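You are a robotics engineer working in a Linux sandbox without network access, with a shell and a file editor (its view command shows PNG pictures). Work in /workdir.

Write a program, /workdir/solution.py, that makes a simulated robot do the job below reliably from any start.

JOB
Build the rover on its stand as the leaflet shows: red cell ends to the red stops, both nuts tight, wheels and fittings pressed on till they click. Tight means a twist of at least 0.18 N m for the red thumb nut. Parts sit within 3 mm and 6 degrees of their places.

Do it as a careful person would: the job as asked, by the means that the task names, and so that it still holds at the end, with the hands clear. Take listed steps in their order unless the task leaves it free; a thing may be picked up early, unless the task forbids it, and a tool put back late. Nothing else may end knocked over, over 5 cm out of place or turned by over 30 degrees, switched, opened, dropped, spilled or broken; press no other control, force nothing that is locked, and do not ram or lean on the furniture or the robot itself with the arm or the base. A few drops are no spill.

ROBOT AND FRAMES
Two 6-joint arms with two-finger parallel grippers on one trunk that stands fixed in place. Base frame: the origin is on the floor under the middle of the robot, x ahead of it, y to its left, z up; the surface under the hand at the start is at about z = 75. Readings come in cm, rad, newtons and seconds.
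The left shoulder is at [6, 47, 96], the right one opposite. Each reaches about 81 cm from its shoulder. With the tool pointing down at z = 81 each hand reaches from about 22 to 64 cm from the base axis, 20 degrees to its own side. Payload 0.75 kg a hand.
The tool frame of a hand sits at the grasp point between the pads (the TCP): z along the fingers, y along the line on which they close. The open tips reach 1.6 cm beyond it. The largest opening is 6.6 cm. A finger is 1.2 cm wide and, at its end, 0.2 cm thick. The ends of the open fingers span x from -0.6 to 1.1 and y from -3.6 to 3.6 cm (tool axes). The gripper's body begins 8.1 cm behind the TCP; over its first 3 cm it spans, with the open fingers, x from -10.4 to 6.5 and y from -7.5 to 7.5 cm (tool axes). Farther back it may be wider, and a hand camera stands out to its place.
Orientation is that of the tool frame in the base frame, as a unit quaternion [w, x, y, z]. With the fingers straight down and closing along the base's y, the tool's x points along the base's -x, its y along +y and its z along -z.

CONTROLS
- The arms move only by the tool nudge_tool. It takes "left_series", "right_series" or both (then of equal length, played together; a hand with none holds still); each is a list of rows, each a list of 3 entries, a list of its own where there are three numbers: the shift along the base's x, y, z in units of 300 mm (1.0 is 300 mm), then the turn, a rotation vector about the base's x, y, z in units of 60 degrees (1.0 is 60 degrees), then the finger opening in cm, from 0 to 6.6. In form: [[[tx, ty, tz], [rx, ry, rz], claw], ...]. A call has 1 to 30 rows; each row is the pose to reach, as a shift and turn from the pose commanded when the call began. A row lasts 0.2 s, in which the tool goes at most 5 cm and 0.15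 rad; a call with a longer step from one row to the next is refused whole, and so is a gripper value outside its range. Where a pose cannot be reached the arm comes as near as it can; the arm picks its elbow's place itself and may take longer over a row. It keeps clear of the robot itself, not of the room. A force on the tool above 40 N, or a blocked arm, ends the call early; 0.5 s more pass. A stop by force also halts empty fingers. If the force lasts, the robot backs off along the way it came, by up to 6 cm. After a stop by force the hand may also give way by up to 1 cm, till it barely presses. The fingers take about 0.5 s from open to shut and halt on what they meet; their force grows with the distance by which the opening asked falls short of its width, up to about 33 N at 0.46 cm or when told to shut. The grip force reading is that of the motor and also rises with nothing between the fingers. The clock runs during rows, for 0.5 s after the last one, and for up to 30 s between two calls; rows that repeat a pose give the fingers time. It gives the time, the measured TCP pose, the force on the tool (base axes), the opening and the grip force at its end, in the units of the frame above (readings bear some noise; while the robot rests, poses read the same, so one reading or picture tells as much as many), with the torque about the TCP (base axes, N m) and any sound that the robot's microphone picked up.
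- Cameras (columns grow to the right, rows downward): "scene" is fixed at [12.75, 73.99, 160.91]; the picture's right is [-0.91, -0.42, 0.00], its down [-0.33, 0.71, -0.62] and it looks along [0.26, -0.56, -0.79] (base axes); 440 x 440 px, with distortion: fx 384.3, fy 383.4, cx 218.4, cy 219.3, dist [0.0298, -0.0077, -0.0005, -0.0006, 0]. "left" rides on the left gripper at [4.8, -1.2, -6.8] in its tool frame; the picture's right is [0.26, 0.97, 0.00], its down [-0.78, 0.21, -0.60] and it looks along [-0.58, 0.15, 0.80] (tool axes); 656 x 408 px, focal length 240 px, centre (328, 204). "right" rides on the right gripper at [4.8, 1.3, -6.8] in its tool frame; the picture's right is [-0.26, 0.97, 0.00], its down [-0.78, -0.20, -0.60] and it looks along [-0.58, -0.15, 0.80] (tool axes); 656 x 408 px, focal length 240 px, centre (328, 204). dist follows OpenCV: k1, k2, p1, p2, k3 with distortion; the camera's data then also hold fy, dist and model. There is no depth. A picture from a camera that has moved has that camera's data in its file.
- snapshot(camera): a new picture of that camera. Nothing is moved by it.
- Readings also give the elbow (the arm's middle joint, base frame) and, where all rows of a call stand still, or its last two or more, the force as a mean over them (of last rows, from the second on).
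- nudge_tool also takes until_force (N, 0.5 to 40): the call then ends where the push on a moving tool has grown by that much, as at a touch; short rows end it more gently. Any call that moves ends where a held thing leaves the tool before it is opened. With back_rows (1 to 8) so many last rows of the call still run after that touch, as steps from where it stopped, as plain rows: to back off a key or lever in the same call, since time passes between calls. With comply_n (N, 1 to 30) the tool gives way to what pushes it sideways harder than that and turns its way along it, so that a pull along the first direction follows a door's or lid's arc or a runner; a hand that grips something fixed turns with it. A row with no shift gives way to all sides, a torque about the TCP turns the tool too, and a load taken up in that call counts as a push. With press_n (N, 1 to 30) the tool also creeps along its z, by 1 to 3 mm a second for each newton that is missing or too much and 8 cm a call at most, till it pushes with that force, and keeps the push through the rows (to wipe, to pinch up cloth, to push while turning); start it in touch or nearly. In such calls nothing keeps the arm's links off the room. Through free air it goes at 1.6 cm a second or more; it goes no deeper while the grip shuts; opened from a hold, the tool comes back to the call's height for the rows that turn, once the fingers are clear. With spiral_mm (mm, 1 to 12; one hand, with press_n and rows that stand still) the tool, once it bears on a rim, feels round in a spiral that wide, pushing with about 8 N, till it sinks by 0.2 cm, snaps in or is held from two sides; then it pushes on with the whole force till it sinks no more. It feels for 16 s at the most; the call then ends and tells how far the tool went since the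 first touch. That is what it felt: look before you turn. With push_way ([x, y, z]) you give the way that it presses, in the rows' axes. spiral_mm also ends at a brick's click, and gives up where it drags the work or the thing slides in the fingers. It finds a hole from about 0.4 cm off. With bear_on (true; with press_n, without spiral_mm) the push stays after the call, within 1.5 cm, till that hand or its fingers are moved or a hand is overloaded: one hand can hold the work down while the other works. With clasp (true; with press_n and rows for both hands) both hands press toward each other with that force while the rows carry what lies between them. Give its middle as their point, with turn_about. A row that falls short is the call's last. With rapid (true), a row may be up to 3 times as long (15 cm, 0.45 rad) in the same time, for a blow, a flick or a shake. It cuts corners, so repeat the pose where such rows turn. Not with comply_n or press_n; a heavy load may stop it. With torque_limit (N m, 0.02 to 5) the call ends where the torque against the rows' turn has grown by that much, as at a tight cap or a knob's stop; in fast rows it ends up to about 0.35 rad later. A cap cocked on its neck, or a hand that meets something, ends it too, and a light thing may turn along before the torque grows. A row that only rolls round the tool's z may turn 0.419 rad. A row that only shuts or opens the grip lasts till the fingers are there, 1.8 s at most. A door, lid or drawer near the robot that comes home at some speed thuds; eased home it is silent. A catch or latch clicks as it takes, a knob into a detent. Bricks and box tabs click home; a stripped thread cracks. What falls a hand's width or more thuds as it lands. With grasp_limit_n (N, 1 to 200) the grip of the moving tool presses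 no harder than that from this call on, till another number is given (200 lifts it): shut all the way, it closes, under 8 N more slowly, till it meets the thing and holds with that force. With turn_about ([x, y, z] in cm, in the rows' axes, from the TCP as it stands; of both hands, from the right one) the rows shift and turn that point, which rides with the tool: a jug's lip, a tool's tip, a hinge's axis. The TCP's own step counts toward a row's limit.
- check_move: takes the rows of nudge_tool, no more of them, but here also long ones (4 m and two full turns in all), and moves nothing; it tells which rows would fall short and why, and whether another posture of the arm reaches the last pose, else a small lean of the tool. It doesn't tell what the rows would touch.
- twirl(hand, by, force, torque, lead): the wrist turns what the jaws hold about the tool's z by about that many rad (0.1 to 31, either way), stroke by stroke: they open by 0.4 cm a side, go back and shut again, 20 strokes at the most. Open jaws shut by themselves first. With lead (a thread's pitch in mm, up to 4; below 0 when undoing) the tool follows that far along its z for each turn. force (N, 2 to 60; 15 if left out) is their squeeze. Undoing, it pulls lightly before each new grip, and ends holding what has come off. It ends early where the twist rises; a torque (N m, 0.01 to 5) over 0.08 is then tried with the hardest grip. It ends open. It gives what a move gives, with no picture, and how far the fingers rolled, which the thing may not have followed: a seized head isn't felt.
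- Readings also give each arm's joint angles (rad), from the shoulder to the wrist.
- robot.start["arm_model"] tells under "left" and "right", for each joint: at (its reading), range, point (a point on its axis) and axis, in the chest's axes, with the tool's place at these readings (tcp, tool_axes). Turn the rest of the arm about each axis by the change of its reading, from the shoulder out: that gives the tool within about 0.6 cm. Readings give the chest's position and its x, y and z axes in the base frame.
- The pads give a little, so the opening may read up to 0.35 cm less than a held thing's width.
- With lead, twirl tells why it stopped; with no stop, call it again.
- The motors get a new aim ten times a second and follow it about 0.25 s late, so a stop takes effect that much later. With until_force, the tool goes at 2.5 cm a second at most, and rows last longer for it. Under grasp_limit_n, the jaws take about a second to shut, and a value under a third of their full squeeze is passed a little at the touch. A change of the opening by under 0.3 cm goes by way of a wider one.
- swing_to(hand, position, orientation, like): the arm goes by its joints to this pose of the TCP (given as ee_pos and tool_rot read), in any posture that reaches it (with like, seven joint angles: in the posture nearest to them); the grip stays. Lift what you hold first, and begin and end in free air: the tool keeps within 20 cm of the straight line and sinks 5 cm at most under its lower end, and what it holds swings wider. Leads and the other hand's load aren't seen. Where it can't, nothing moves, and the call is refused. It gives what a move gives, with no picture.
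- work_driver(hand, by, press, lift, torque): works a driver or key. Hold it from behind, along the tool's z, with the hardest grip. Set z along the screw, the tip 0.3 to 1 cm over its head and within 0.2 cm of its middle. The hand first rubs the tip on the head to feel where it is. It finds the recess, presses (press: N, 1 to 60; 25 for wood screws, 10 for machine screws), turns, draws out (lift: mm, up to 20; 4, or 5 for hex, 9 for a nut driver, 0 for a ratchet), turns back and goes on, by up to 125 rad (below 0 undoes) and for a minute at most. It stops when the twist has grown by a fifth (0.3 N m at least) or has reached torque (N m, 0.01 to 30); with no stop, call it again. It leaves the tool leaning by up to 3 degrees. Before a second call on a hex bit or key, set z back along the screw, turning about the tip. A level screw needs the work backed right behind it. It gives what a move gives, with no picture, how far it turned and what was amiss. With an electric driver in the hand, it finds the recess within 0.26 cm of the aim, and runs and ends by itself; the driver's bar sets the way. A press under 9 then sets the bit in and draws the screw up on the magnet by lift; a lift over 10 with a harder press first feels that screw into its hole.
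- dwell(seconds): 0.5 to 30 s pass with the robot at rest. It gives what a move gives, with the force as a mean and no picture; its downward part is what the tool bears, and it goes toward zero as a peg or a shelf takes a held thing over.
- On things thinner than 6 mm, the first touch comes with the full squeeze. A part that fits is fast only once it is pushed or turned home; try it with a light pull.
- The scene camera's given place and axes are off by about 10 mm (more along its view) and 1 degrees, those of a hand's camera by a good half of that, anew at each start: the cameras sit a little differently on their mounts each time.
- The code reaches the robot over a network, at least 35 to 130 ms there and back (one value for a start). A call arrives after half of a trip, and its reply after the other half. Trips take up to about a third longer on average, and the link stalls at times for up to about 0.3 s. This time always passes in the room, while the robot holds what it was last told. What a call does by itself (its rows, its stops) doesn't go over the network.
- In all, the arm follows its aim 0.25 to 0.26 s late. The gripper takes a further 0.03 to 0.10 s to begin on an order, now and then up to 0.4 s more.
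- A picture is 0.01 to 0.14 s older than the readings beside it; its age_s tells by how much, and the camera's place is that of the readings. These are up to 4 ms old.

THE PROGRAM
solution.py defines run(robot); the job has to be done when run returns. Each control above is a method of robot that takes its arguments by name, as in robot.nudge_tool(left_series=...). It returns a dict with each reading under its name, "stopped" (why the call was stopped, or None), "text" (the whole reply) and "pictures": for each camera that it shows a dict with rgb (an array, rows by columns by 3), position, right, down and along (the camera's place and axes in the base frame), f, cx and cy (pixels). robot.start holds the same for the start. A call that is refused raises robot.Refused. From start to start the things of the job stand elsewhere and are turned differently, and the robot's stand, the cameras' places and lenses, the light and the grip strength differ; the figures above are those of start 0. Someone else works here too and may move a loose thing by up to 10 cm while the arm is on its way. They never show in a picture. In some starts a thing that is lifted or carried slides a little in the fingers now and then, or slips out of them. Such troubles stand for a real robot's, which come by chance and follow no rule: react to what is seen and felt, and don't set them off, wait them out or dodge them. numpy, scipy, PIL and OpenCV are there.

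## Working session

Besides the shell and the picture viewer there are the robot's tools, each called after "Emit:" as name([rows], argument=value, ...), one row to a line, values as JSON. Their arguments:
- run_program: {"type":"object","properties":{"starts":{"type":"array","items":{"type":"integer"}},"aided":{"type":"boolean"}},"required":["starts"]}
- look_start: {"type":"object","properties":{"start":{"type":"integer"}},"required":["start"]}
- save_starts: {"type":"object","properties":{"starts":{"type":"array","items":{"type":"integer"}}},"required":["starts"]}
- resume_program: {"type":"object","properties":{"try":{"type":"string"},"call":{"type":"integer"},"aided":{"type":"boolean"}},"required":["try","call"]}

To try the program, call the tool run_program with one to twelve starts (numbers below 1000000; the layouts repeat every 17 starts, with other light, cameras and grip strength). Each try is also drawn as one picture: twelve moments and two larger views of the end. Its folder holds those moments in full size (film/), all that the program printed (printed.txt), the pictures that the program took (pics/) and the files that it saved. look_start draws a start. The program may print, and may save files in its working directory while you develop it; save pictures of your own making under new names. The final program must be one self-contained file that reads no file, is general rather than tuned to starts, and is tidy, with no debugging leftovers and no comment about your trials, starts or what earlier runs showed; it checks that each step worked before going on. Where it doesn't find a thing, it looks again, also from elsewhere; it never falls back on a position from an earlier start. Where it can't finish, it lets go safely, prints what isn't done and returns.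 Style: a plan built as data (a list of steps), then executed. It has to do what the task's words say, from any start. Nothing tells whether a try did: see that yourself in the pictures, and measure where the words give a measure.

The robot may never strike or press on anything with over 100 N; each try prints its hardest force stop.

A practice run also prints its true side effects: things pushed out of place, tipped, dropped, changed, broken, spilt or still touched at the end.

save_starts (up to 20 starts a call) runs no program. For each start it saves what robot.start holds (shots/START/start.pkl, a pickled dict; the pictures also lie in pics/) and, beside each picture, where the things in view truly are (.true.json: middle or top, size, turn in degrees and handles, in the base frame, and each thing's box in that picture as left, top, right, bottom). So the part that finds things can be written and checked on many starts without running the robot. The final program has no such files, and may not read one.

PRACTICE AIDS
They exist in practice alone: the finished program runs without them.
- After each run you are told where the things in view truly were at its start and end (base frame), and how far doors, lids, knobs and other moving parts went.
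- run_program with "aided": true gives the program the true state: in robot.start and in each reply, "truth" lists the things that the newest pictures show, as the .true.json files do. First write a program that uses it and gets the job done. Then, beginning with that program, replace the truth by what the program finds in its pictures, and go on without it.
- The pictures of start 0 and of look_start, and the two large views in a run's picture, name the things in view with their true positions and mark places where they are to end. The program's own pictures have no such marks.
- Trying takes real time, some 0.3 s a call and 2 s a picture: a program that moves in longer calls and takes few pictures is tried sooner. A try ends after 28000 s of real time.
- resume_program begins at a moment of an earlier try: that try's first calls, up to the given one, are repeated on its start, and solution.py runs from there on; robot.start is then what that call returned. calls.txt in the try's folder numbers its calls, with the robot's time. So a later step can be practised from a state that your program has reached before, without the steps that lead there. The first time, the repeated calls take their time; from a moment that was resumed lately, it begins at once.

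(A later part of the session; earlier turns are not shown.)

```bash
cd /workdir; cat src/i_plan.py
```

```text
# ---------------------------------------------------------------- building

# For each kind: how deep its seat is, how near home counts as in, how widely the seat may be felt for, and with what push.
FITS = {CHASSIS: (0.9, 0.45, 0.68, 2.5), MOTOR: (1.7, 0.35, 0.57, 3.5), CELL: (1.5, 0.35, 0.57, 3.5), BUMPER: (1.1, 0.4, 0.46, 2.5),
        DECK: (1.0, 0.35, 0.57, 3.0), NUT: (0.75, 0.8, 0.35, 2.5), SENSOR: (0.7, 0.4, 0.46, 2.5), BOARD: (0.6, 0.38, 0.35, 3.0),
        ANTENNA: (0.85, 0.4, 0.57, 2.5), LIDAR: (0.75, 0.4, 0.57, 3.5), WHEEL: (1.25, 0.4, 0.68, 3.7)}


class Seat:
    """A step of the leaflet: a kind of part, what it sits on and where, how it holds, and how far ahead it comes down."""

    def __init__(self, name, kind, base, where, hold, ahead=0.0):
        self.name, self.kind, self.base, self.where, self.hold, self.ahead = name, kind, base, where, hold, ahead
        self.depth, self.near, self.reach, self.push = FITS[kind]
        self.point = kind.pivot if kind in (MOTOR, CELL) else np.zeros(3)


def across(x, y, z, side):
    """A pose whose z axis points to one side of the rover."""
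    return shift(x, y, z) @ rot_x(-side * PI / 2)


CORNERS = {"front left": (1, 1), "front right": (1, -1), "rear left": (-1, 1), "rear right": (-1, -1)}
SEATS = [
    Seat("chassis", CHASSIS, "stand", np.eye(4), "lies"),
    *[Seat(f"{name} motor", MOTOR, "chassis", across(6.2 * a, 0.36 * b, 1.64, b), "lies") for name, (a, b) in CORNERS.items()],
    Seat("front cell", CELL, "chassis", across(2, -3.25, 1.31, 1), "lies"),
    Seat("rear cell", CELL, "chassis", across(-2, 3.25, 1.31, -1), "lies"),
    Seat("bumper", BUMPER, "chassis", shift(10.5, 0, 0.4), "snaps", 0.45),
    Seat("deck", DECK, "chassis", shift(z=3.0), "lies"),
    Seat("left nut", NUT, "deck", shift(0, 4.7, 0.3), "screws"),
    Seat("right nut", NUT, "deck", shift(0, -4.7, 0.3), "screws"),
    Seat("sensor", SENSOR, "deck", shift(8.22, 0, 0.5), "snaps"),
    Seat("board", BOARD, "deck", shift(-5.41, 0, 0.56), "snaps"),
    Seat("antenna", ANTENNA, "deck", shift(-8.21, 4.5, 0.66), "snaps"),
    Seat("scanner", LIDAR, "deck", shift(2.4, 0, 2.08), "snaps"),
    *[Seat(f"{name} wheel", WHEEL, f"{name} motor", shift(z=5.49), "snaps") for name in CORNERS],
]

THREAD, PITCH, TIGHT = 0.5, 0.085, 0.18


def surplus(twists):
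    """The latest twists read while turning a nut, less those with which it ran free."""
    return np.array(twists[-15:]) - min(np.median(twists[:12] or [0]), 0.09)


def tight(twists):
    return (surplus(twists) > 1.1 * TIGHT).sum() >= 3


class Builder(Workshop):
    """Fits the parts."""

    def __init__(self, robot):
        super().__init__(robot)
        self.parts, self.way_in, self.stand_was = {}, -UP, None

    def goal(self, seat):
        base = self.parts[seat.base].pose
        return base @ seat.where, -base[:3, 2]

    @property
    def landmark(self):
        """The topmost large part, by which the rover is seen."""
        return next(self.parts[name] for name in ("deck", "chassis", "stand") if name in self.parts)

    def goal_costs(self, seat, thing):
        """Costs and tool poses, for each arm and grip, of putting a thing on its seat."""
        where, way = self.goal(seat)
        fitting = FITTING_GRIPS[seat.kind]
        if seat.hold != "screws":
            costs, tools = self.costs(seat.kind, where, thing, (seat.depth + 0.7) * way)
            return np.where(np.tile([grip in fitting for grip in GRIPS[seat.kind]], 2), costs, np.inf), tools
        arcs = [(grip, *(self.arc(arm, where, thing, grip) if grip in fitting else (0, 0)))
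                for arm in self.arms.values() for grip in GRIPS[seat.kind]]
        return (np.array([grip.cost + 5 / sweep if sweep > 0.8 else np.inf for grip, _, sweep in arcs]),
                [where @ rot_z(first) @ grip.tool for grip, first, _ in arcs])

    def choose(self, seat):
        """The part for a seat: the one that is under way, or else the nearest."""
        loose = [thing for thing in self.world.of(seat.kind) if not thing.fitted]
        shoulder = self.arms["left"].linkage.shoulder
        return min(loose, key=lambda thing: (thing.parent is None, norm(thing.middle - shoulder)), default=None)

    def rehearse(self, stand):
        """Builds the rest in thought, on a stand at some pose: for each part the costs at its seat, and how hemmed in it gets."""
        saved, parts = [(thing, thing.local, thing.fitted) for thing in self.world.things], dict(self.parts)
        now = {thing: self.costs(thing.kind, thing.pose, thing)[0].min() for thing in self.world.things if not thing.fitted}
        self.parts["stand"].local, out = stand, {}
        for seat in SEATS:
            thing = self.choose(seat)
            if seat.name not in self.parts and seat.base in self.parts and thing is not None:
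                kind, where = thing.kind, thing.pose
                hemmed = 10 if self.roofed(thing, where) else min(self.costs(kind, where, thing)[0].min(), 10) - min(now[thing], 10)
                costs = self.goal_costs(seat, thing)[0]
                if not kind.round:
                    costs += 6 * np.tile([np.isinf(crowding(*headroom(where @ grip.tool, grip.opening))) for grip in GRIPS[kind]], 2)
                out[thing] = costs, hemmed
                thing.local, thing.fitted, self.parts[seat.name] = self.goal(seat)[0], True, thing
        for thing, local, fitted in saved:
            thing.local, thing.fitted = local, fitted
        self.parts = parts
        return out

    def burden(self, stand):
        """How hard it would be to build on a stand at some pose."""
        return sum(max(min(costs.min(), 12) - 2.5, 0) + 0.1 * min(costs.min(), 12)
                   + max(hemmed, 0) * (0.1 if thing.kind in SMALL else 0.5)
                   for thing, (costs, hemmed) in self.rehearse(stand).items())

    def nearer_stands(self):
        """Poses for the stand that are handier for the left arm, have room, and aren't far from where it stood."""
        was, shoulder, chart, options = self.stand_was, self.arms["left"].linkage.shoulder, self.world.chart, []
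        free = chart.bare | (STAND.hull.distance(carry(inv(was), Chart.CELLS + 0.5 * UP)) < 2.5)
        for thing in self.world.things:
            if thing.kind in SMALL:
                free |= np.linalg.norm((Chart.CELLS - thing.middle)[..., :2], axis=2) < thing.kind.size + 2
        inward = unit((shoulder - was[:3, 3]) * [1, 1, 0])
        askew = wrap(2 * (np.arctan2(inward[1], inward[0]) - heading(was))) / 2
        for swing, length, angle in itertools.product((0, 30, -30, 60, -60, 90, -90), (4.0, 2.5), (20, -20, 10, -10, 0)):
            where = pose(carry(rot_z(swing * DEG), length * inward)) @ was @ rot_z(angle * DEG)
            swept = np.concatenate([carry(step, STAND.coarse) for step in between(was, where, 1.5, 0.15)])
            big = [carry(thing.pose, thing.kind.coarse) for thing in self.world.things if thing.kind not in SMALL + (STAND,)]
            if free[chart.cell(swept)].all() and cKDTree(swept).query(np.concatenate(big))[0].min() > 1.2:
                options.append((norm((where[:3, 3] - shoulder)[:2]) + 9 * abs(abs(askew - angle * DEG) - 30 * DEG), where))
        stand = self.parts["stand"]
        now = self.costs(STAND, stand.pose, stand)[0]
        places = (where for _, where in sorted(options, key=lambda option: option[0]))
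        return list(itertools.islice((where for where in places if np.isfinite(now + self.costs(STAND, where, stand)[0]).any()), 3))

    def arrange(self):
        """Settles which way the rover will face, clears its surroundings, and draws the stand nearer if the far side needs it."""
        stand = self.parts["stand"] = self.world.of(STAND)[0]
        stand.fitted, self.stand_was = True, stand.pose if self.stand_was is None else self.stand_was
        options = [(self.burden(stand.pose @ rot_z(flip)), stand.pose, flip) for flip in (0, PI)]
        if min(option[0] for option in options) > 6:
            options += [(self.burden(where @ rot_z(flip)) + 2.5, where, flip) for where in self.nearer_stands() for flip in (0, PI)]
        _, where, flip = min(options, key=lambda option: option[0])
        stand.local, where = stand.local @ rot_z(flip), where @ rot_z(flip)
        offset = inv(stand.pose) @ where
        self.clear(where)
        if norm(offset[:3, 3]) > 0.1:
            self.draw(stand, stand.pose @ offset)
        self.sight_rover()

    def clear(self, stand=None):
        """Lays aside the parts that the rover would hem in."""
        for thing, (costs, hemmed) in self.rehearse(self.parts["stand"].pose if stand is None else stand).items():
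            if hemmed > 2.5 and thing.kind in (SMALL if "chassis" not in self.parts else SMALL + (WHEEL,)) and self.resting_places(thing):
                self.fetch(thing, np.minimum(costs, 12), True)

    def draw(self, stand, goal):
        """Slides the stand by its pins toward a pose, as far as it follows a gentle pull."""
        arm, grip, tool, _ = self.route(stand, self.costs(STAND, goal, stand)[0])
        rest = step_between(stand.pose, goal)
        if not self.take(stand, arm, grip, tool):
            raise Trouble("the stand has moved")
        self.holds(arm)
        goal, hold, lag, level = moved(stand.pose, rest), inv(stand.local), np.zeros(6), np.array([1, 1, 0, 0, 0, 1])
        for left in range(11, 0, -1):
            rest = step_between(stand.pose, goal) * level
            if norm(rest[:3]) < 0.3 and (abs(rest[5]) < 2.5 * DEG or left < 3) or norm(lag) > 3 or arm.gap < grip.width - 0.3:
                break
            rest *= np.repeat([min(1, 0.8 / norm(rest[:3])), min(1, 4.5 * DEG / (abs(rest[5]) + 1e-9))], 3)
            aim = moved(stand.pose, rest) @ hold
            arm.bear(moved(aim, lag))
            lag[:2] += 0.8 * step_between(arm.pose, aim)[:2]
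            stand.loosen(spread((0.1, 0.1, 0.01), (0.1, 0.1, 3)))
            self.holds(arm)
        arm.relax()
        self.let_go(arm)
        stand.loosen(spread((0.3, 0.3, 0.02), (0.1, 0.1, 3)))

    def sight_rover(self):
        """Measures the rover, or its bare stand, from above; seeks it if it has moved."""
        stand, arm, slacks = self.parts["stand"], self.arms["left"], [(0, 0)]
        for distance, slant, swing in ((24, 20, 0), (27, 25, 35), (27, 25, -35), (33, 20, 0)):
            tool = self.view_from(arm, self.landmark.middle, distance, slant, swing)
            if tool is not None:
                self.travel(arm, tool, WIDEST)
                view = self.look(arm)[0]
                if self.world.observe(arm, view, self.landmark, 0.55, slacks, stand) \
                        or self.landmark is stand and self.relocate(arm, view, stand):
                    return view
                slacks.append(((0.45 * len(slacks), 0.45 * len(slacks), 0.1), (1, 1, 3.5 * len(slacks))))
        raise Trouble("the rover isn't where it was")

    def misfit(self, seat, thing):
        """How far a thing is short of its seat, its offset across the way in, and by what angle it is turned."""
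        where, way = self.goal(seat)
        where = nearest_spin(where, thing.pose) if seat.kind.round else where
        offset = carry(thing.pose, seat.point) - carry(where, seat.point)
        return -offset @ way, offset - way * (offset @ way), norm(step_between(where, thing.pose)[3:])

    def short_of(self, arm, seat, distance, aside=0):
        """The tool's pose at which the held thing is some distance short of its seat."""
        where, way = self.goal(seat)
        return pose(aside - distance * way) @ self.hand_for(arm, where, arm.pose)

    def watch(self, arm, seat):
        """Measures the held thing and the rover, for a wheel also by what is round its seat; tells if the rover is seen."""
        view, seen = self.check_hold(arm, self.landmark)
        place = self.goal(seat)[0][:3, 3]
        return seat.kind is WHEEL and self.world.track(arm, view, self.parts["chassis"], place, self.parts["stand"]) or seen

    def jostle(self, way):
        """Allows for the stand having slid under a push along some way."""
        level = way * [1, 1, 0]
        noise = spread(0.05 * norm(level), (0, 0, 1.1 * norm(level)))
        noise[:3, :3] += np.outer(level, level) * 0.2 ** 2
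        self.parts["stand"].loosen(noise)

    def approach(self, arm, seat):
        """Carries the held thing to near its seat, after a look past it if it hides the rover from there."""
        base = self.landmark
        k = list(self.arms.values()).index(arm) * len(GRIPS[seat.kind]) + GRIPS[seat.kind].index(arm.grip)
        cost, tool = (entries[k] for entries in self.goal_costs(seat, arm.held))
        if np.isinf(cost):
            raise Trouble("the hand has no room at the seat")
        ahead = seat.ahead * base.pose[:3, 0]
        before = pose(ahead - (seat.depth + 0.7) * self.goal(seat)[1])
        for hidden in (self.in_sight(arm, before @ tool, base) < 0.2, True):
            if hidden:
                self.peek(arm, before @ tool, base)
            self.travel(arm, self.within_reach(arm, shift(z=2.2) @ before @ self.hand_for(arm, self.goal(seat)[0], tool)))
            if self.watch(arm, seat) or hidden:
                break
        arm.line(self.short_of(arm, seat, seat.depth + 0.7, ahead), stride=0.8)
        self.watch(arm, seat)

    def enter(self, arm, seat):
        """Leads the held thing into its seat by short steps, rubbing it round where it sticks; tells if it went in."""
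        thing, way = arm.held, self.goal(seat)[1]
        arm.line(self.short_of(arm, seat, seat.depth + 0.3), stride=0.6)
        self.watch(arm, seat)
        point = carry(thing.local, seat.point)
        arm.settle(self.short_of(arm, seat, seat.depth + 0.25), 0.07, way, point)
        short, aside, radius = self.misfit(seat, thing)[0], 0, 0
        while radius < seat.reach:
            aim = self.short_of(arm, seat, short if radius else max(short - 0.5, -0.15), aside)
            if radius:
                self.rub(arm, seat, aim, radius)
            else:
                arm.bear(aim)
            if arm.clicked:
                return self.press_home(arm, seat, aside)
            drift = np.cross(way, np.cross(way, arm.miss(aim, point)))
            self.jostle(way)
            seen = self.watch(arm, seat)
            was, (short, offset, angle) = short, self.misfit(seat, thing)
            stuck, inside = was - short < 0.13, short < seat.depth - 0.2
            if seen is False or angle > 5 * DEG or norm(offset) > seat.reach + 0.35 * (not inside) or stuck and short > seat.depth + 0.8:
                return False
            if radius and inside and not stuck:
                aside = offset
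            elif stuck and not radius and not inside and norm(drift) > 0.15:
                aside = aside - 0.6 * drift
            if seat.hold == "snaps" and short < seat.near:
                return self.press_home(arm, seat, aside)
            if short < (seat.near if stuck and radius else 0.15):
                return True
            radius = radius + 0.11 if stuck else 0
        return False

    def rub(self, arm, seat, middle, radius):
        """Slides the held thing once round a circle, under a light push."""
        way, first = self.goal(seat)[1], self.parts[seat.base].pose[:3, 0]
        circle = [pose(turn(angle * way) @ first * radius) @ middle for angle in np.linspace(0, 2 * PI, 13)]
        arm.bear(*circle, push=seat.push * (1 + 1.3 * radius) * way)

    def press_home(self, arm, seat, aside):
        """Presses harder by small steps till the part clicks and lets go under a light push; anew if it pops out at that."""
        home, way = self.short_of(arm, seat, 0, aside), self.goal(seat)[1]
        for _ in range(4):
            for beyond in np.arange(0.1, 1.6, 0.12):
                if arm.clicked or arm.miss(home) @ way < -0.4:
                    break
                arm.bear(pose(beyond * way) @ home)
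            if not arm.clicked:
                break
            arm.bear(pose(0.4 * way) @ arm.pose)
            pressed = arm.pose
            arm.jaws(arm.grip.opening)
            if arm.clicked:
                arm.held.local = inv(arm.pose) @ pressed @ arm.held.local
                break
            arm.line(pressed)
            arm.jaws(0)
        return arm.clicked

    def insert(self, arm, seat):
        """Brings the held thing home; it is drawn out and tried anew if it doesn't go in."""
        thing, self.way_in = arm.held, self.goal(seat)[1]
        for _ in range(4):
            home = self.press_home(arm, seat, 0) if arm.clicked else self.enter(arm, seat)
            self.jostle(self.way_in)
            if home:
                self.way_in = -UP
                return
            arm.line(pose((self.misfit(seat, thing)[0] - seat.depth - 0.6) * self.way_in) @ arm.pose, stride=0.5)
            if self.watch(arm, seat) is False:
                raise Trouble("the rover has shifted")
        raise Trouble(f"the {seat.name} doesn't go in")

    def arc(self, arm, where, nut, grip):
        """The longest clockwise turn that a grip can give a nut at some pose: its first angle and its sweep."""
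        obstacles, pitch = self.obstacles(where[:3, 3], nut), 6 * DEG
        obstacles = obstacles[np.linalg.norm(obstacles - where[:3, 3], axis=1) < 25]
        tools = np.array([where @ rot_z(-k * pitch) @ grip.tool for k in range(60)])
        joints = arm.tool.joints_for(tools)
        good = np.isfinite(strain(joints)) & (np.abs(joints - np.roll(joints, 1, 0)).max(1) < 0.4)
        good &= [ok and np.isfinite(crowding(*clearance(tool, grip.opening, obstacles))) for tool, ok in zip(tools, good)]
        runs = [np.argmin(np.r_[np.roll(good, -k), False]) for k in range(60)]
        return -np.argmax(runs) * pitch, max(max(runs) - 1, 0) * pitch

    def roll(self, arm, axis, hold, first, last, push=None):
        """Turns the hand about the z axis of a pose, from one angle to another."""
        angles = np.linspace(first, last, int(abs(last - first) / 0.13) + 2)[1:]
        stopped = arm.follow(arm.postures([axis @ rot_z(angle) @ hold for angle in angles]), push and -push * UP)
        if stopped and not (push and "left the tool" in stopped and arm.gap > 2):
            raise Trouble(f"the {arm.side} arm stopped: {stopped}")

    def reach_nut(self, seat):
        """Brings an open hand round a nut that is on its stud."""
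        nut, count = self.parts[seat.name], len(GRIPS[NUT])
        costs, tools = self.goal_costs(seat, nut)
        k = (costs + self.shunned[NUT]).argmin()
        if np.isinf(costs[k]):
            raise Trouble("no hand can turn the nut")
        arm, self.last_grip = list(self.arms.values())[k // count], (NUT, k)
        arm.grip = GRIPS[NUT][k % count]
        self.travel(arm, self.within_reach(arm, self.grip_pose(nut, arm.grip, tools[k]) @ shift(z=-4)), arm.grip.opening)
        self.look(arm, self.landmark, nut)
        arm.line(self.grip_pose(nut, arm.grip, tools[k]), stride=0.7)
        return arm

    def screw(self, seat):
        """Runs a nut down its stud stroke by stroke, till the twist, less the arm's own friction, is well past tight."""
        nut, deck, twists = self.parts[seat.name], self.parts[seat.base], []
        arm = self.holder(nut) or self.reach_nut(seat)
        height = THREAD if arm.held is nut else np.clip(self.misfit(seat, nut)[0], 0, THREAD)
        hold = inv(nearest_spin(inv(arm.pose) @ nut.pose, inv(arm.grip.tool)))
        angle = heading(inv(self.goal(seat)[0]) @ arm.pose @ inv(hold))
        while not tight(twists):
            first, sweep = self.arc(arm, self.goal(seat)[0], nut, arm.grip)
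            angle = first - sweep / 2 + wrap(angle - first + sweep / 2)
            if arm.held is None:
                axis, hold = self.goal(seat)[0] @ shift(z=height), arm.grip.tool
                self.roll(arm, axis, hold, angle, first)
                arm.settle(axis @ rot_z(first) @ hold, 0.12)
                arm.jaws(0)
                angle = first
            end = first - sweep
            while angle > end + 0.02 and not tight(twists):
                step = min(angle - end, 0.1 if (surplus(twists)[-4:] > 0.09).any() else 0.8)
                height = max(0, height - PITCH * step / (2 * PI))
                self.roll(arm, self.goal(seat)[0] @ shift(z=height), hold, angle, angle - step, 1.5)
                angle -= step
                twists.append(arm.torque[2])
            arm.jaws(arm.grip.opening)
            if arm.held is not None:
                nut.attach(deck, spread(0.1, 2))
                arm.held = None
            nut.reset(deck, seat.where @ shift(z=height), spread((0.05, 0.05, 0.12), 1))
            view = self.look(arm, deck)[0]
            if not self.world.observe(arm, view, nut, 0.25):
                raise Trouble("the nut isn't seen on its stud")
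            if len(twists) > 110 and not tight(twists):
                raise Trouble("the nut doesn't get tight")
        arm.line(self.within_reach(arm, arm.pose @ shift(z=-4.5)))
        nut.confine(nearest_spin(self.goal(seat)[0], nut.pose), spread(0.05, 0.5))

    def seated(self, arm, seat, thing):
        """Looks, from a second place if need be, whether a part that was let go sits in its seat."""
        leeway = 0.45 if seat.kind is CHASSIS else 0.28
        for number in range(2):
            view = self.look(arm)[0] if number == 0 else self.sight_rover()
            arm = arm if number == 0 else self.arms["left"]
            if number == 0:
                self.world.observe(arm, view, self.landmark, 0.48)
            seen = self.world.observe(arm, view, thing, 0.3)
            short, aside, angle = self.misfit(seat, thing)
            if seen and max(abs(short), norm(aside)) < leeway and angle < 5 * DEG:
                return True
            thing.loosen(spread(0.15, 2))
        return False

    def bring(self, seat, thing):
        """Gets a thing into the hand that will fit it, before its seat; one that has popped out is gripped where it lies."""
        offers = np.tile([grip is OFFER for grip in GRIPS[seat.kind]], 2)
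        costs = self.goal_costs(seat, thing)[0]
        if seat.hold == "snaps" and thing.parent is self.parts[seat.base]:
            arm, grip, tool, _ = self.route(thing, costs)
            if not self.take(thing, arm, grip, tool):
                raise Trouble(f"the {seat.name} has shifted")
            return arm
        onward = np.repeat(costs.reshape(2, -1).min(1)[::-1] + 1, len(GRIPS[seat.kind]))
        arm = self.holder(thing) or self.fetch(thing, np.where(offers, onward, costs))
        if arm.grip is OFFER:
            arm, relay = self.hand_over(arm, costs)
            if relay is not None:
                self.set_down(arm, relay)
                arm = self.fetch(thing, costs)
        self.approach(arm, seat)
        return arm

    def mount(self, seat):
        """Puts a part on its seat; a nut stays in the fingers, on the tip of its stud."""
        if seat.name in self.parts:
            return
        if self.choose(seat) is None:
            self.seek(seat.kind)
        thing, base = self.choose(seat), self.parts[seat.base]
        if thing is None:
            raise Trouble(f"no {seat.kind.name} is to be found")
        arm = self.bring(seat, thing)
        self.insert(arm, seat)
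        if seat.hold == "lies":
            arm.relax()
        else:
            thing.fitted, self.parts[seat.name] = True, thing
        if seat.hold != "screws":
            self.let_go(arm, base)
            seated = self.seated(arm, seat, thing)
            thing.fitted, self.parts[seat.name] = seated if seat.hold == "lies" else arm.clicked, thing
            if not thing.fitted:
                del self.parts[seat.name]
                raise Trouble(f"the {seat.name} doesn't sit right")
            where = self.goal(seat)[0]
            thing.confine(nearest_spin(where, thing.pose) if seat.kind.round else where, spread((0.06, 0.06, 0.03), 0.5))

    def regroup(self, put_back):
        """Brings both hands into free air after some trouble; what one holds is kept or put back."""
        if self.last_grip is not None:
            self.shunned[self.last_grip[0]][self.last_grip[1]] += 1
        way, self.way_in, self.last_grip = self.way_in, -UP, None
        for arm in self.arms.values():
            thing = arm.held
            arm.relax()
            self.check_grip(arm)
            if thing is not None and thing.fitted:
                self.let_go(arm, None if thing.kind is STAND else self.landmark)
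            elif thing is not None:
                if arm.pose[2, 3] < TABLE + 14:
                    arm.line(self.within_reach(arm, pose(-2 * way) @ arm.pose))
                if put_back and thing.kind is not ANTENNA:
                    self.set_down(arm, thing.taken_from)
            elif arm.pose[2, 3] < TABLE + 14:
                arm.jaws(max(arm.gap, arm.grip.opening if arm.grip else 0))
                arm.line(self.within_reach(arm, arm.pose @ shift(z=-4)))
        if "stand" in self.parts and not any(thing.lost or self.holder(thing) for thing in self.world.things):
            self.sight_rover()

    def inspect(self):
        """Looks the finished rover over and names the parts that are seen out of place."""
        view = self.sight_rover()
        for seat in SEATS[9:]:
            thing = self.parts[seat.name]
            seen = self.world.observe(self.arms["left"], view, thing, 0.3, [(0.1, 1.5)])
            short, aside, angle = self.misfit(seat, thing)
            if seen is False or np.hypot(short, norm(aside)) > 0.3 or angle > 6 * DEG:
                print(f"the {seat.name} may not sit right")

    def park(self):
        for arm in self.arms.values():
            if arm.held is not None:
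                self.set_down(arm, arm.held.taken_from)
            arm.go(plan_way(arm, PARKED[arm.side], self.obstacles()))
```

```bash
cd /workdir; cat src/e_world.py
```

```text
# ---------------------------------------------------------------- what is known, and how well

def lever(offset):
    """Turns a step about one point into the same step about the point that lies offset from it."""
    x, y, z = offset
    out = np.eye(6)
    out[:3, 3:] = [[0, z, -y], [-z, 0, x], [y, -x, 0]]
    return out


def both(axes):
    return np.kron(np.eye(2), axes[:3, :3])


class Filter:
    """A Kalman filter over the errors of all frames: the arms, their cameras and the things."""

    def __init__(self):
        self.covariance, self.frames = np.zeros((0, 0)), []

    def enrol(self, frame, covariance):
        old = len(self.covariance)
        self.covariance = np.pad(self.covariance, (0, len(covariance)))
        self.covariance[old:, old:] = covariance
        self.frames.append(frame)
        return slice(old, len(self.covariance))

    def rewrite(self, slot, slopes, noise):
        """Makes the errors in a slot a linear function of the present errors, plus noise."""
        rows = slopes @ self.covariance
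        own = rows @ slopes.T + noise
        self.covariance[slot], self.covariance[:, slot] = rows, rows.T
        self.covariance[slot, slot] = own

    def correct(self, slopes, information, pull):
        shared = self.covariance @ slopes.T
        gain = shared @ np.linalg.inv(np.eye(len(slopes)) + information @ slopes @ shared)
        self.covariance -= gain @ information @ shared.T
        self.covariance = (self.covariance + self.covariance.T) / 2
        change = gain @ pull
        for frame in self.frames:
            frame.adjust(change[frame.slot])


class Frame:
    """An estimated pose that rides on a parent frame, or stands in the room if it has none."""

    def __init__(self, estimator, parent, local, covariance):
        self.filter, self.parent, self.local = estimator, parent, local
        self.slot = estimator.enrol(self, covariance)

    @property
    def pose(self):
        return self.local if self.parent is None else self.parent.pose @ self.local

    def adjust(self, change):
        self.local = moved(self.local, change)

    def slopes(self, about):
        """The frame's step about a point, for unit errors in the filter."""
        if self.parent is None:
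            out, axes = np.zeros((6, len(self.filter.covariance))), np.eye(4)
        else:
            out, axes = self.parent.slopes(about), self.parent.pose
        out[:, self.slot] += lever(about - self.pose[:3, 3]) @ both(axes)
        return out

    def doubt(self, other, about=None):
        """Slopes and covariance of this frame's step as seen from another."""
        about = self.pose[:3, 3] if about is None else about
        slopes = self.slopes(about) - (0 if other is None else other.slopes(about))
        return slopes, slopes @ self.filter.covariance @ slopes.T

    def attach(self, parent, noise):
        """Lets the frame ride on another from now on; the noise is in base axes."""
        outer = np.eye(4) if parent is None else parent.pose
        axes = both(outer).T
        self.filter.rewrite(self.slot, axes @ self.doubt(parent)[0], axes @ noise @ axes.T)
        self.parent, self.local = parent, inv(outer) @ self.pose

    def loosen(self, noise):
        """Lets the frame have moved by some amount, given in base axes."""
        axes = np.eye(6) if self.parent is None else both(self.parent.pose).T
        self.filter.covariance[self.slot, self.slot] += axes @ noise @ axes.T

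    def reset(self, parent, local, covariance):
        self.parent, self.local = parent, local
        self.filter.rewrite(self.slot, np.zeros((6, len(self.filter.covariance))), covariance)

    def measure(self, other, found, guess, covariance, floor):
        """Takes in a fit, made from a guess with that covariance, whose own error is at least floor."""
        pull = found.information @ step_between(self.pose, found.pose) + np.linalg.solve(covariance, step_between(guess, found.pose))
        damping = np.linalg.inv(np.eye(6) + found.information @ floor)
        self.filter.correct(self.doubt(other)[0], damping @ found.information, damping @ pull)

    def confine(self, where, covariance):
        """Takes in that the frame's parent holds it near some pose."""
        self.measure(self.parent, Fit(where, information=np.linalg.inv(covariance)), where, covariance, 0 * covariance)


class ToolFrame(Frame):
    """The true pose of a tool: its reading, corrected for the joints' offsets and a small local error."""

    OFFSETS, WOBBLE = np.eye(6) * (1.7 * DEG) ** 2, spread(0.08, 0.25)

    def __init__(self, estimator, linkage):
        self.filter, self.linkage, self.parent = estimator, linkage, None
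        self.offsets, self.wobble, self.joints, self.read, self.local = np.zeros(6), np.zeros(6), None, None, None
        self.slot = estimator.enrol(self, np.kron(np.diag([1, 0]), self.OFFSETS) + np.kron(np.diag([0, 1]), self.WOBBLE))

    def take(self, joints, place):
        if self.joints is not None:
            travel = np.abs(joints - self.joints).max()
            kept = np.exp(-travel / 0.5 - 0.02 * (travel > 0.0025))
            slopes = np.zeros((6, len(self.filter.covariance)))
            slot = slice(self.slot.start + 6, self.slot.stop)
            slopes[:, slot] = kept * np.eye(6)
            self.filter.rewrite(slot, slopes, (1 - kept ** 2) * self.WOBBLE)
            self.wobble = kept * self.wobble
        self.read = pose(place, self.linkage.tool(joints)[:3, :3])
        exact = self.linkage.joints(self.read)
        self.joints = exact if np.abs(exact - joints).max() < 0.01 else joints
        self.adjust(np.zeros(12))

    def adjust(self, change):
        self.offsets, self.wobble = self.offsets + change[:6], self.wobble + change[6:]
        if self.joints is not None:
            bent = self.linkage.tool(self.joints + self.offsets) @ inv(self.linkage.tool(self.joints))
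            self.local = moved(bent @ self.read, self.wobble)

    def joints_for(self, tools):
        """The joint readings at which the tool truly has some poses."""
        tools = np.array(tools)
        tools[..., :3, 3] -= self.wobble[:3]
        tools[..., :3, :3] = turn(-self.wobble[3:]) @ tools[..., :3, :3]
        return self.linkage.joints(tools) - self.offsets

    def pose_at(self, joints):
        return moved(self.linkage.tool(joints + self.offsets), self.wobble)

    def slopes(self, about):
        out = np.zeros((6, len(self.filter.covariance)))
        out[:, self.slot] = lever(about - self.local[:3, 3]) @ np.c_[self.linkage.jacobian(self.joints + self.offsets), np.eye(6)]
        return out


class Thing(Frame):
    def __init__(self, estimator, kind):
        super().__init__(estimator, None, np.eye(4), np.eye(6))
        self.kind, self.credit = kind, 0.0
        self.taken_from, self.lost, self.sought, self.fitted = None, False, False, False

    @property
    def middle(self):
        return carry(self.pose, self.kind.middle)

    def solids(self):
        return placed(self.kind.solids, self.pose)

    def spin(self, toward):
        """Turns the frame as near to some pose as the thing's symmetry allows."""
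        own = inv(self.pose) @ toward
        angle = np.arctan2(own[1, 0] - own[0, 1], own[0, 0] + own[1, 1])
        self.local = self.local @ rot_z(angle if self.kind.round else PI * round(angle / PI))

    def might_be(self, where, seen_from):
        offset = carry(where, self.kind.middle) - self.middle
        covariance = self.doubt(seen_from, self.middle)[1][:3, :3] + 0.4 ** 2 * np.eye(3)
        axes = [2] if self.kind.round else [0, 1, 2]
        alike = (np.abs if self.kind is STAND else np.array)((where[:3, axes] * self.pose[:3, axes]).sum(0))
        return offset @ np.linalg.solve(covariance, offset) < 16 and alike.min() > 0.9


class Candidate:
    """A fit of some kind of thing in one view."""

    def __init__(self, quality, found, guess, covariance, camera):
        self.quality, self.found, self.guess, self.covariance, self.camera = quality, found, guess, covariance, camera

    def seen_from(self, camera):
        """Fit, guess and covariance for a newer estimate of the camera's pose."""
        since = camera @ inv(self.camera)
        axes, old = both(since), self.found
        found = Fit(since @ old.pose, old.score, old.count, axes @ old.information @ axes.T)
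        return found, since @ self.guess, axes @ self.covariance @ axes.T


def camera_of(picture):
    axes = np.array([picture[name] for name in ("right", "down", "along")]).T
    return pose(picture["position"], Rotation.from_matrix(axes).as_matrix())


class Eye:
    """A hand's tool frame and the camera that rides on it."""

    MOUNT = spread([0.35, 0.3, 0.6], 0.45)

    def __init__(self, estimator, side, reply):
        self.side, self.linkage = side, Linkage(side)
        self.tool = ToolFrame(estimator, self.linkage)
        self.take(reply)
        self.mount = inv(self.tool.read) @ camera_of(reply["pictures"][side])
        self.lens = Frame(estimator, self.tool, self.mount, self.MOUNT)
        self.greys, self.calibrations = [], 0

    def take(self, reply):
        self.tool.take(np.delete(reply[self.side + "_joint angles"], 2), reply[self.side + "_ee_pos"])
        self.gap = reply[self.side + "_finger_gap"]

    def aim(self, view):
        """Gives a view the newest estimate of where it was taken from."""
        view.camera = self.lens.pose
        view.blockers = placed(fingers(self.gap) + knuckles(self.gap), self.tool.pose)

    def view(self, picture):
        read = camera_of(picture) @ inv(self.mount)
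        self.tool.take(self.linkage.joints(read), read[:3, 3])
        pixels = picture["rgb"][::4, ::4].reshape(-1, 3).astype(float)
        pale = pixels[(pixels.max(1) > 70) & (pixels.min(1) > 0.65 * pixels.max(1))]
        if len(pale) > 500 and len(self.greys) < 12:
            self.greys.append(np.median(pale, 0))
        view = View(picture, self.lens.pose, GREY / np.median(self.greys or [GREY], 0))
        self.aim(view)
        view.block(view.blockers)
        return view

    def calibrate(self, view):
        """Finds the camera's place on the hand from the outline of the fingers."""
        view.camera, view.blockers = self.lens.pose, []
        tool = self.tool.pose
        covariance = 1.5 * self.tool.doubt(self.lens)[1] + spread(0.03, 0.1)
        ends = fingers(self.gap, (TIP[2], -2.2))
        guesses = [moved(tool, np.linalg.cholesky(covariance) @ offset)
                   for offset in np.random.default_rng(0).normal(size=(4, 6)) * [[0], [.7], [.7], [.7]]]
        found, guess = max(((fit([view], ends, guess, covariance, rounds=4, riders=fingers(self.gap, (-2.2, -6))), guess)
                            for guess in guesses), key=lambda pair: pair[0].score)
        if found.score > 0.62:
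            self.tool.measure(self.lens, found, guess, covariance, spread([0.04, 0.03, 0.08], 0.4))
        self.aim(view)
        view.block(view.blockers)
        return found.score


def sight_errors(camera, kind, where, quality):
    """The least error of a thing's pose as found in one picture."""
    middle = carry(where, kind.middle)
    way = middle - camera[:3, 3]
    across = 0.3 * norm(way) / 240 / min(quality, 1) ** 2.5
    floor = spread(across, 1.5 * across / kind.size / DEG)
    floor[:3, :3] += np.outer(way, way) * (across / kind.size) ** 2
    arm = lever(where[:3, 3] - middle)
    return arm @ floor @ arm.T


SURE, LIKELY = 0.76, 0.5


class World:
    """The things that were found, and how pictures bear on them."""

    def __init__(self):
        self.filter, self.things, self.hints, self.chart = Filter(), [], [], Chart()

    def of(self, kind):
        return [thing for thing in self.things if thing.kind is kind]

    def riders(self, base):
        """The parts that are fitted on a thing, or on one another upon it."""
        direct = [thing for thing in self.things if thing.parent is base]
        return direct + [rider for thing in direct for rider in self.riders(thing)]

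    def in_front(self, view, middle, size, without=(), only_seen=False):
        """The solids of the things that may hide a ball."""
        eye, out = view.camera[:3, 3], []
        way, distance = unit(middle - eye), norm(middle - eye)
        for thing in view.seen if only_seen else self.things:
            offset = thing.middle - eye
            along = offset @ way
            if thing not in without and along - thing.kind.size < distance + size \
                    and norm(offset - along * way) < thing.kind.size + size * max(along, 0) / distance + 0.5:
                out += thing.solids()
        return out

    def load(self, thing):
        """The solids of the parts that are fitted on a thing, in its own frame."""
        return [solid for rider in self.riders(thing) for solid in placed(rider.kind.solids, inv(thing.pose) @ rider.pose)]

    def observe(self, eye, view, thing, least=0.62, slacks=((0, 0),), mover=None):
        """Measures a thing where it is believed to be, give or take the first slack (cm, degrees) that fits well.

        The slack is the thing's own, or that of a mover on which it rides.
        Tells True if it is seen, False if it isn't there, and None if the picture doesn't tell."""
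        eye.aim(view)
        kind, where = thing.kind, thing.pose
        if (thing.middle - view.camera[:3, 3]) @ view.camera[:3, 2] < 1:
            return None
        riders, load = (self.riders(thing), self.load(thing)) if kind is not STAND else ([], [])
        others = self.in_front(view, thing.middle, kind.size, [thing, *riders])
        share = filling(view, kind, where, others)[1]
        sideways = view.camera[:3, :2].T @ thing.doubt(eye.lens, thing.middle)[1][:3, :3] @ view.camera[:3, :2]
        vague = np.sqrt(np.trace(sideways)) > 0.05 * norm(thing.middle - view.camera[:3, 3])
        if share < min(0.15, 1 / kind.size) or vague and not isinstance(thing.parent, ToolFrame):
            return None
        fits = []
        for slack in (spread(*amounts) for amounts in slacks):
            covariance = 3 * thing.doubt(eye.lens)[1] + spread(0.04, 0.4) + slack
            found = fit([view], kind.solids + load, where, covariance, others)
            quality = found.score * filling(view, kind, found.pose, others + placed(load, found.pose))[0] / kind.clarity
            fits.append((quality * (found.count >= 16) * 0.8 ** len(fits), quality, found, covariance, slack))
            if quality > max(least, 0.55) and found.count >= 16:
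                break
        _, quality, found, covariance, slack = max(fits, key=lambda entry: entry[0])
        self.last = found, quality, share
        if found.count < 16 or quality < least:
            return False if quality < (0.65 * least if share > 0.5 else 0.1 * (found.count >= 24)) else None
        (mover or thing).loosen(slack)
        thing.measure(eye.lens, found, where, covariance, sight_errors(view.camera, kind, where, quality * share ** 0.3))
        thing.credit += quality * share
        view.seen += [thing] * (thing not in view.seen)
        return True

    def track(self, eye, view, thing, point, mover):
        """Measures a thing by what it and its load show round one point; the mover on which it rides may have slid."""
        eye.aim(view)
        where, solids = thing.pose, thing.kind.solids + self.load(thing)
        near = [solid for solid in solids if solid.distance(carry(inv(where), point[None]))[0] < 4]
        others = self.in_front(view, thing.middle, thing.kind.size, [thing, *self.riders(thing)])
        fits = []
        for handicap, slack in ((0, spread(0, 0)), (0.05, spread((0.45, 0.45, 0.2), (0.5, 0.5, 2.5)))):
            covariance = 3 * thing.doubt(eye.lens)[1] + spread(0.12, 0.5) + slack
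            found = fit([view], near, where, covariance, others, riders=[solid for solid in solids if solid not in near])
            fits.append((found.score - handicap, found, covariance, slack))
        score, found, covariance, slack = max(fits, key=lambda entry: entry[0])
        if found.count < 40 or score < 0.28:
            return False
        mover.loosen(slack)
        arm = lever(where[:3, 3] - point)
        thing.measure(eye.lens, found, where, covariance, arm @ spread(0.11, 0.7) @ arm.T)
        self.last = found, score, 0
        return True

    def refit(self, view, thing, guess, covariance):
        """A thing's fit from a guess, or None if it would be out of sight there."""
        kind = thing.kind
        others = self.in_front(view, carry(guess, kind.middle), kind.size, [thing])
        if filling(view, kind, guess, others)[1] < 0.3:
            return None
        found = fit([view], kind.solids, guess, covariance, others)
        return Candidate(found.score * filling(view, kind, found.pose, others)[0] / kind.clarity, found, guess, covariance, view.camera)

    def check_ends(self, eye, view, thing):
        """Turns a thing end for end if the picture suits that better."""
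        eye.aim(view)
        found = [self.refit(view, thing, guess, spread(0.25, 3)) for guess in [thing.pose] + thing.kind.twins(thing.pose)]
        if None not in found and found[-1].quality > found[0].quality + 0.04:
            self.adopt(eye, view, thing, found[-1], True, True)

    def candidates(self, eye, view, kind, rests, wanted, without=None, rise=0.0, tilt=2.5):
        """Fits of a kind of thing that lies in view, at some rise over the table and give or take a tilt; the likeliest first."""
        eye.aim(view)
        out, camera = [], view.camera[:3, 3]
        taken = view.cover([s for thing in view.seen for s in thing.solids() if not rise or s.corners[:, 2].max() > TABLE + rise + 1.5])
        for rest in rests:
            guesses = scan(view, kind, rest, rise, wanted, taken, 2 + kind.count)
            for guess in guesses + [other for guess in guesses[:kind.count + 1] for other in kind.twins(guess)]:
                middle = carry(guess, kind.middle)
                others = self.in_front(view, middle, kind.size, [without], True)
                if filling(view, kind, guess, others)[1] < 0.4:
                    continue
                own = eye.lens.doubt(None, middle)[1]
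                way = (middle - camera) / (camera[2] - middle[2]) * np.sqrt(own[2, 2] + (0.8 if rise else 0.3))
                covariance = spread(0.3 + 0.03 * kind.size, (tilt, tilt, 7))
                covariance[:3, :3] += np.outer(way, way)
                covariance[3:5, 3:5] += own[3:5, 3:5]
                arm = lever(guess[:3, 3] - middle)
                covariance = arm @ covariance @ arm.T
                for depth in (0, -1.2, 1.2) if norm(way) * kind.size > 8 else (0,):
                    start = pose(depth * way) @ guess
                    found = fit([view], kind.solids, start, covariance, others, rounds=4, tries=2500)
                    fill, share = filling(view, kind, found.pose, others)
                    if found.count >= 20 and share > (0.5 if kind.size > 8 else 0.65):
                        quality = found.score * fill / kind.clarity * min(1, 0.5 + 0.7 * share)
                        out.append((quality + 0.08 * (rest == 0), Candidate(quality, found, start, covariance, view.camera)))
        return [candidate for _, candidate in sorted(out, key=lambda entry: -entry[0])]

    def overlapping(self, kind, where):
        """The known things that fill some of the room which such a thing would take."""
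        apart = [norm(thing.middle - carry(where, kind.middle)) for thing in self.things]
        return [thing for thing, distance in zip(self.things, apart) if distance < 1.7 or distance < thing.kind.size + kind.size
                and (thing.kind.hull.distance(carry(inv(thing.pose) @ where, kind.coarse)) < 0.3).mean() > 0.3]

    def nearby(self, eye, view, thing, fallen):
        """Fits of a thing near where it was; a fallen one may lie aslant, or upon others."""
        kind, was, out = thing.kind, thing.middle, []
        others = [other for other in self.things if other is not thing and norm(other.middle - was) < 18 + other.kind.size]
        for other in others:
            if other not in view.seen:
                self.observe(eye, view, other)
        points = np.concatenate([np.zeros((1, 3))] + [carry(other.pose, other.kind.coarse) for other in others])
        for rise in (0, 2.5, 5, 7.5) if fallen else (0,):
            props = cKDTree(points[(points[:, 2] > TABLE + rise - 1) | (points[:, 2] == 0), :2])

            def wanted(cells):
                return (np.linalg.norm((cells - was)[:, :2], axis=1) < 16) & ((props.query(cells[:, :2])[0] < 0.7 * kind.size) | (rise == 0))

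            out += self.candidates(eye, view, kind, range(len(kind.rests)), wanted, thing, rise, 7 if fallen else 2.5)
        return out

    def adopt(self, eye, view, thing, candidate, afresh, fallen=False):
        """Measures a thing by a candidate; afresh forgets all but that it lies level on the table, which a fallen one need not."""
        eye.aim(view)
        found, guess, covariance = candidate.seen_from(view.camera)
        kind = thing.kind
        if afresh:
            height, lean = kind.flatness
            rest = max(kind.rests, key=lambda rest: rest[2, :3] @ guess[2, :3])
            level = pose(carry(found.pose, kind.middle), turn_onto(found.pose[:3, :3] @ rest[2, :3], UP) @ found.pose[:3, :3])
            level[2, 3] = TABLE + kind.raised + carry(rest, kind.middle)[2]
            if fallen:
                off = step_between(level, found.pose @ pose(kind.middle))
                height, lean = max(height, 3 * (abs(off[2]) - 0.7)), max(lean, 3 * (norm(off[3:]) / DEG - lean - 1))
            thing.reset(None, level @ pose(-kind.middle), spread((20, 20, height), (lean, lean, 40)))
            thing.credit = 0
        elif kind.round or kind is STAND:
            thing.spin(found.pose)
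        floor = sight_errors(view.camera, kind, found.pose, 0.85 * candidate.quality)
        thing.measure(eye.lens, found, guess, covariance, floor)
        thing.credit += candidate.quality
        view.seen += [thing] * (thing not in view.seen)

    def discover(self, eye, view, kind, rests, least):
        """Takes in the things of a kind that a view shows and that weren't yet seen in it; least is the bar for missing ones."""
        for candidate in self.candidates(eye, view, kind, rests, lambda cells: cells[:, 0] > 0):
            eye.aim(view)
            where = candidate.seen_from(view.camera)[0].pose
            rivals = self.overlapping(kind, where)
            if any(rival in view.seen for rival in rivals):
                continue
            if candidate.quality < (least if len(self.of(kind)) < kind.count else SURE):
                if candidate.quality > 0.4:
                    self.hints.append((candidate.quality, kind, where))
                continue
            same = [thing for thing in self.of(kind) if thing not in view.seen and thing.might_be(where, eye.lens)]
            if len(same) == 1:
                self.adopt(eye, view, same[0], candidate, False)
            elif not same and all(rival.credit < candidate.quality * (3 if rival.kind is kind else 1) for rival in rivals):
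                self.things = [thing for thing in self.things if thing not in rivals] + [Thing(self.filter, kind)]
                self.adopt(eye, view, self.things[-1], candidate, True)
```

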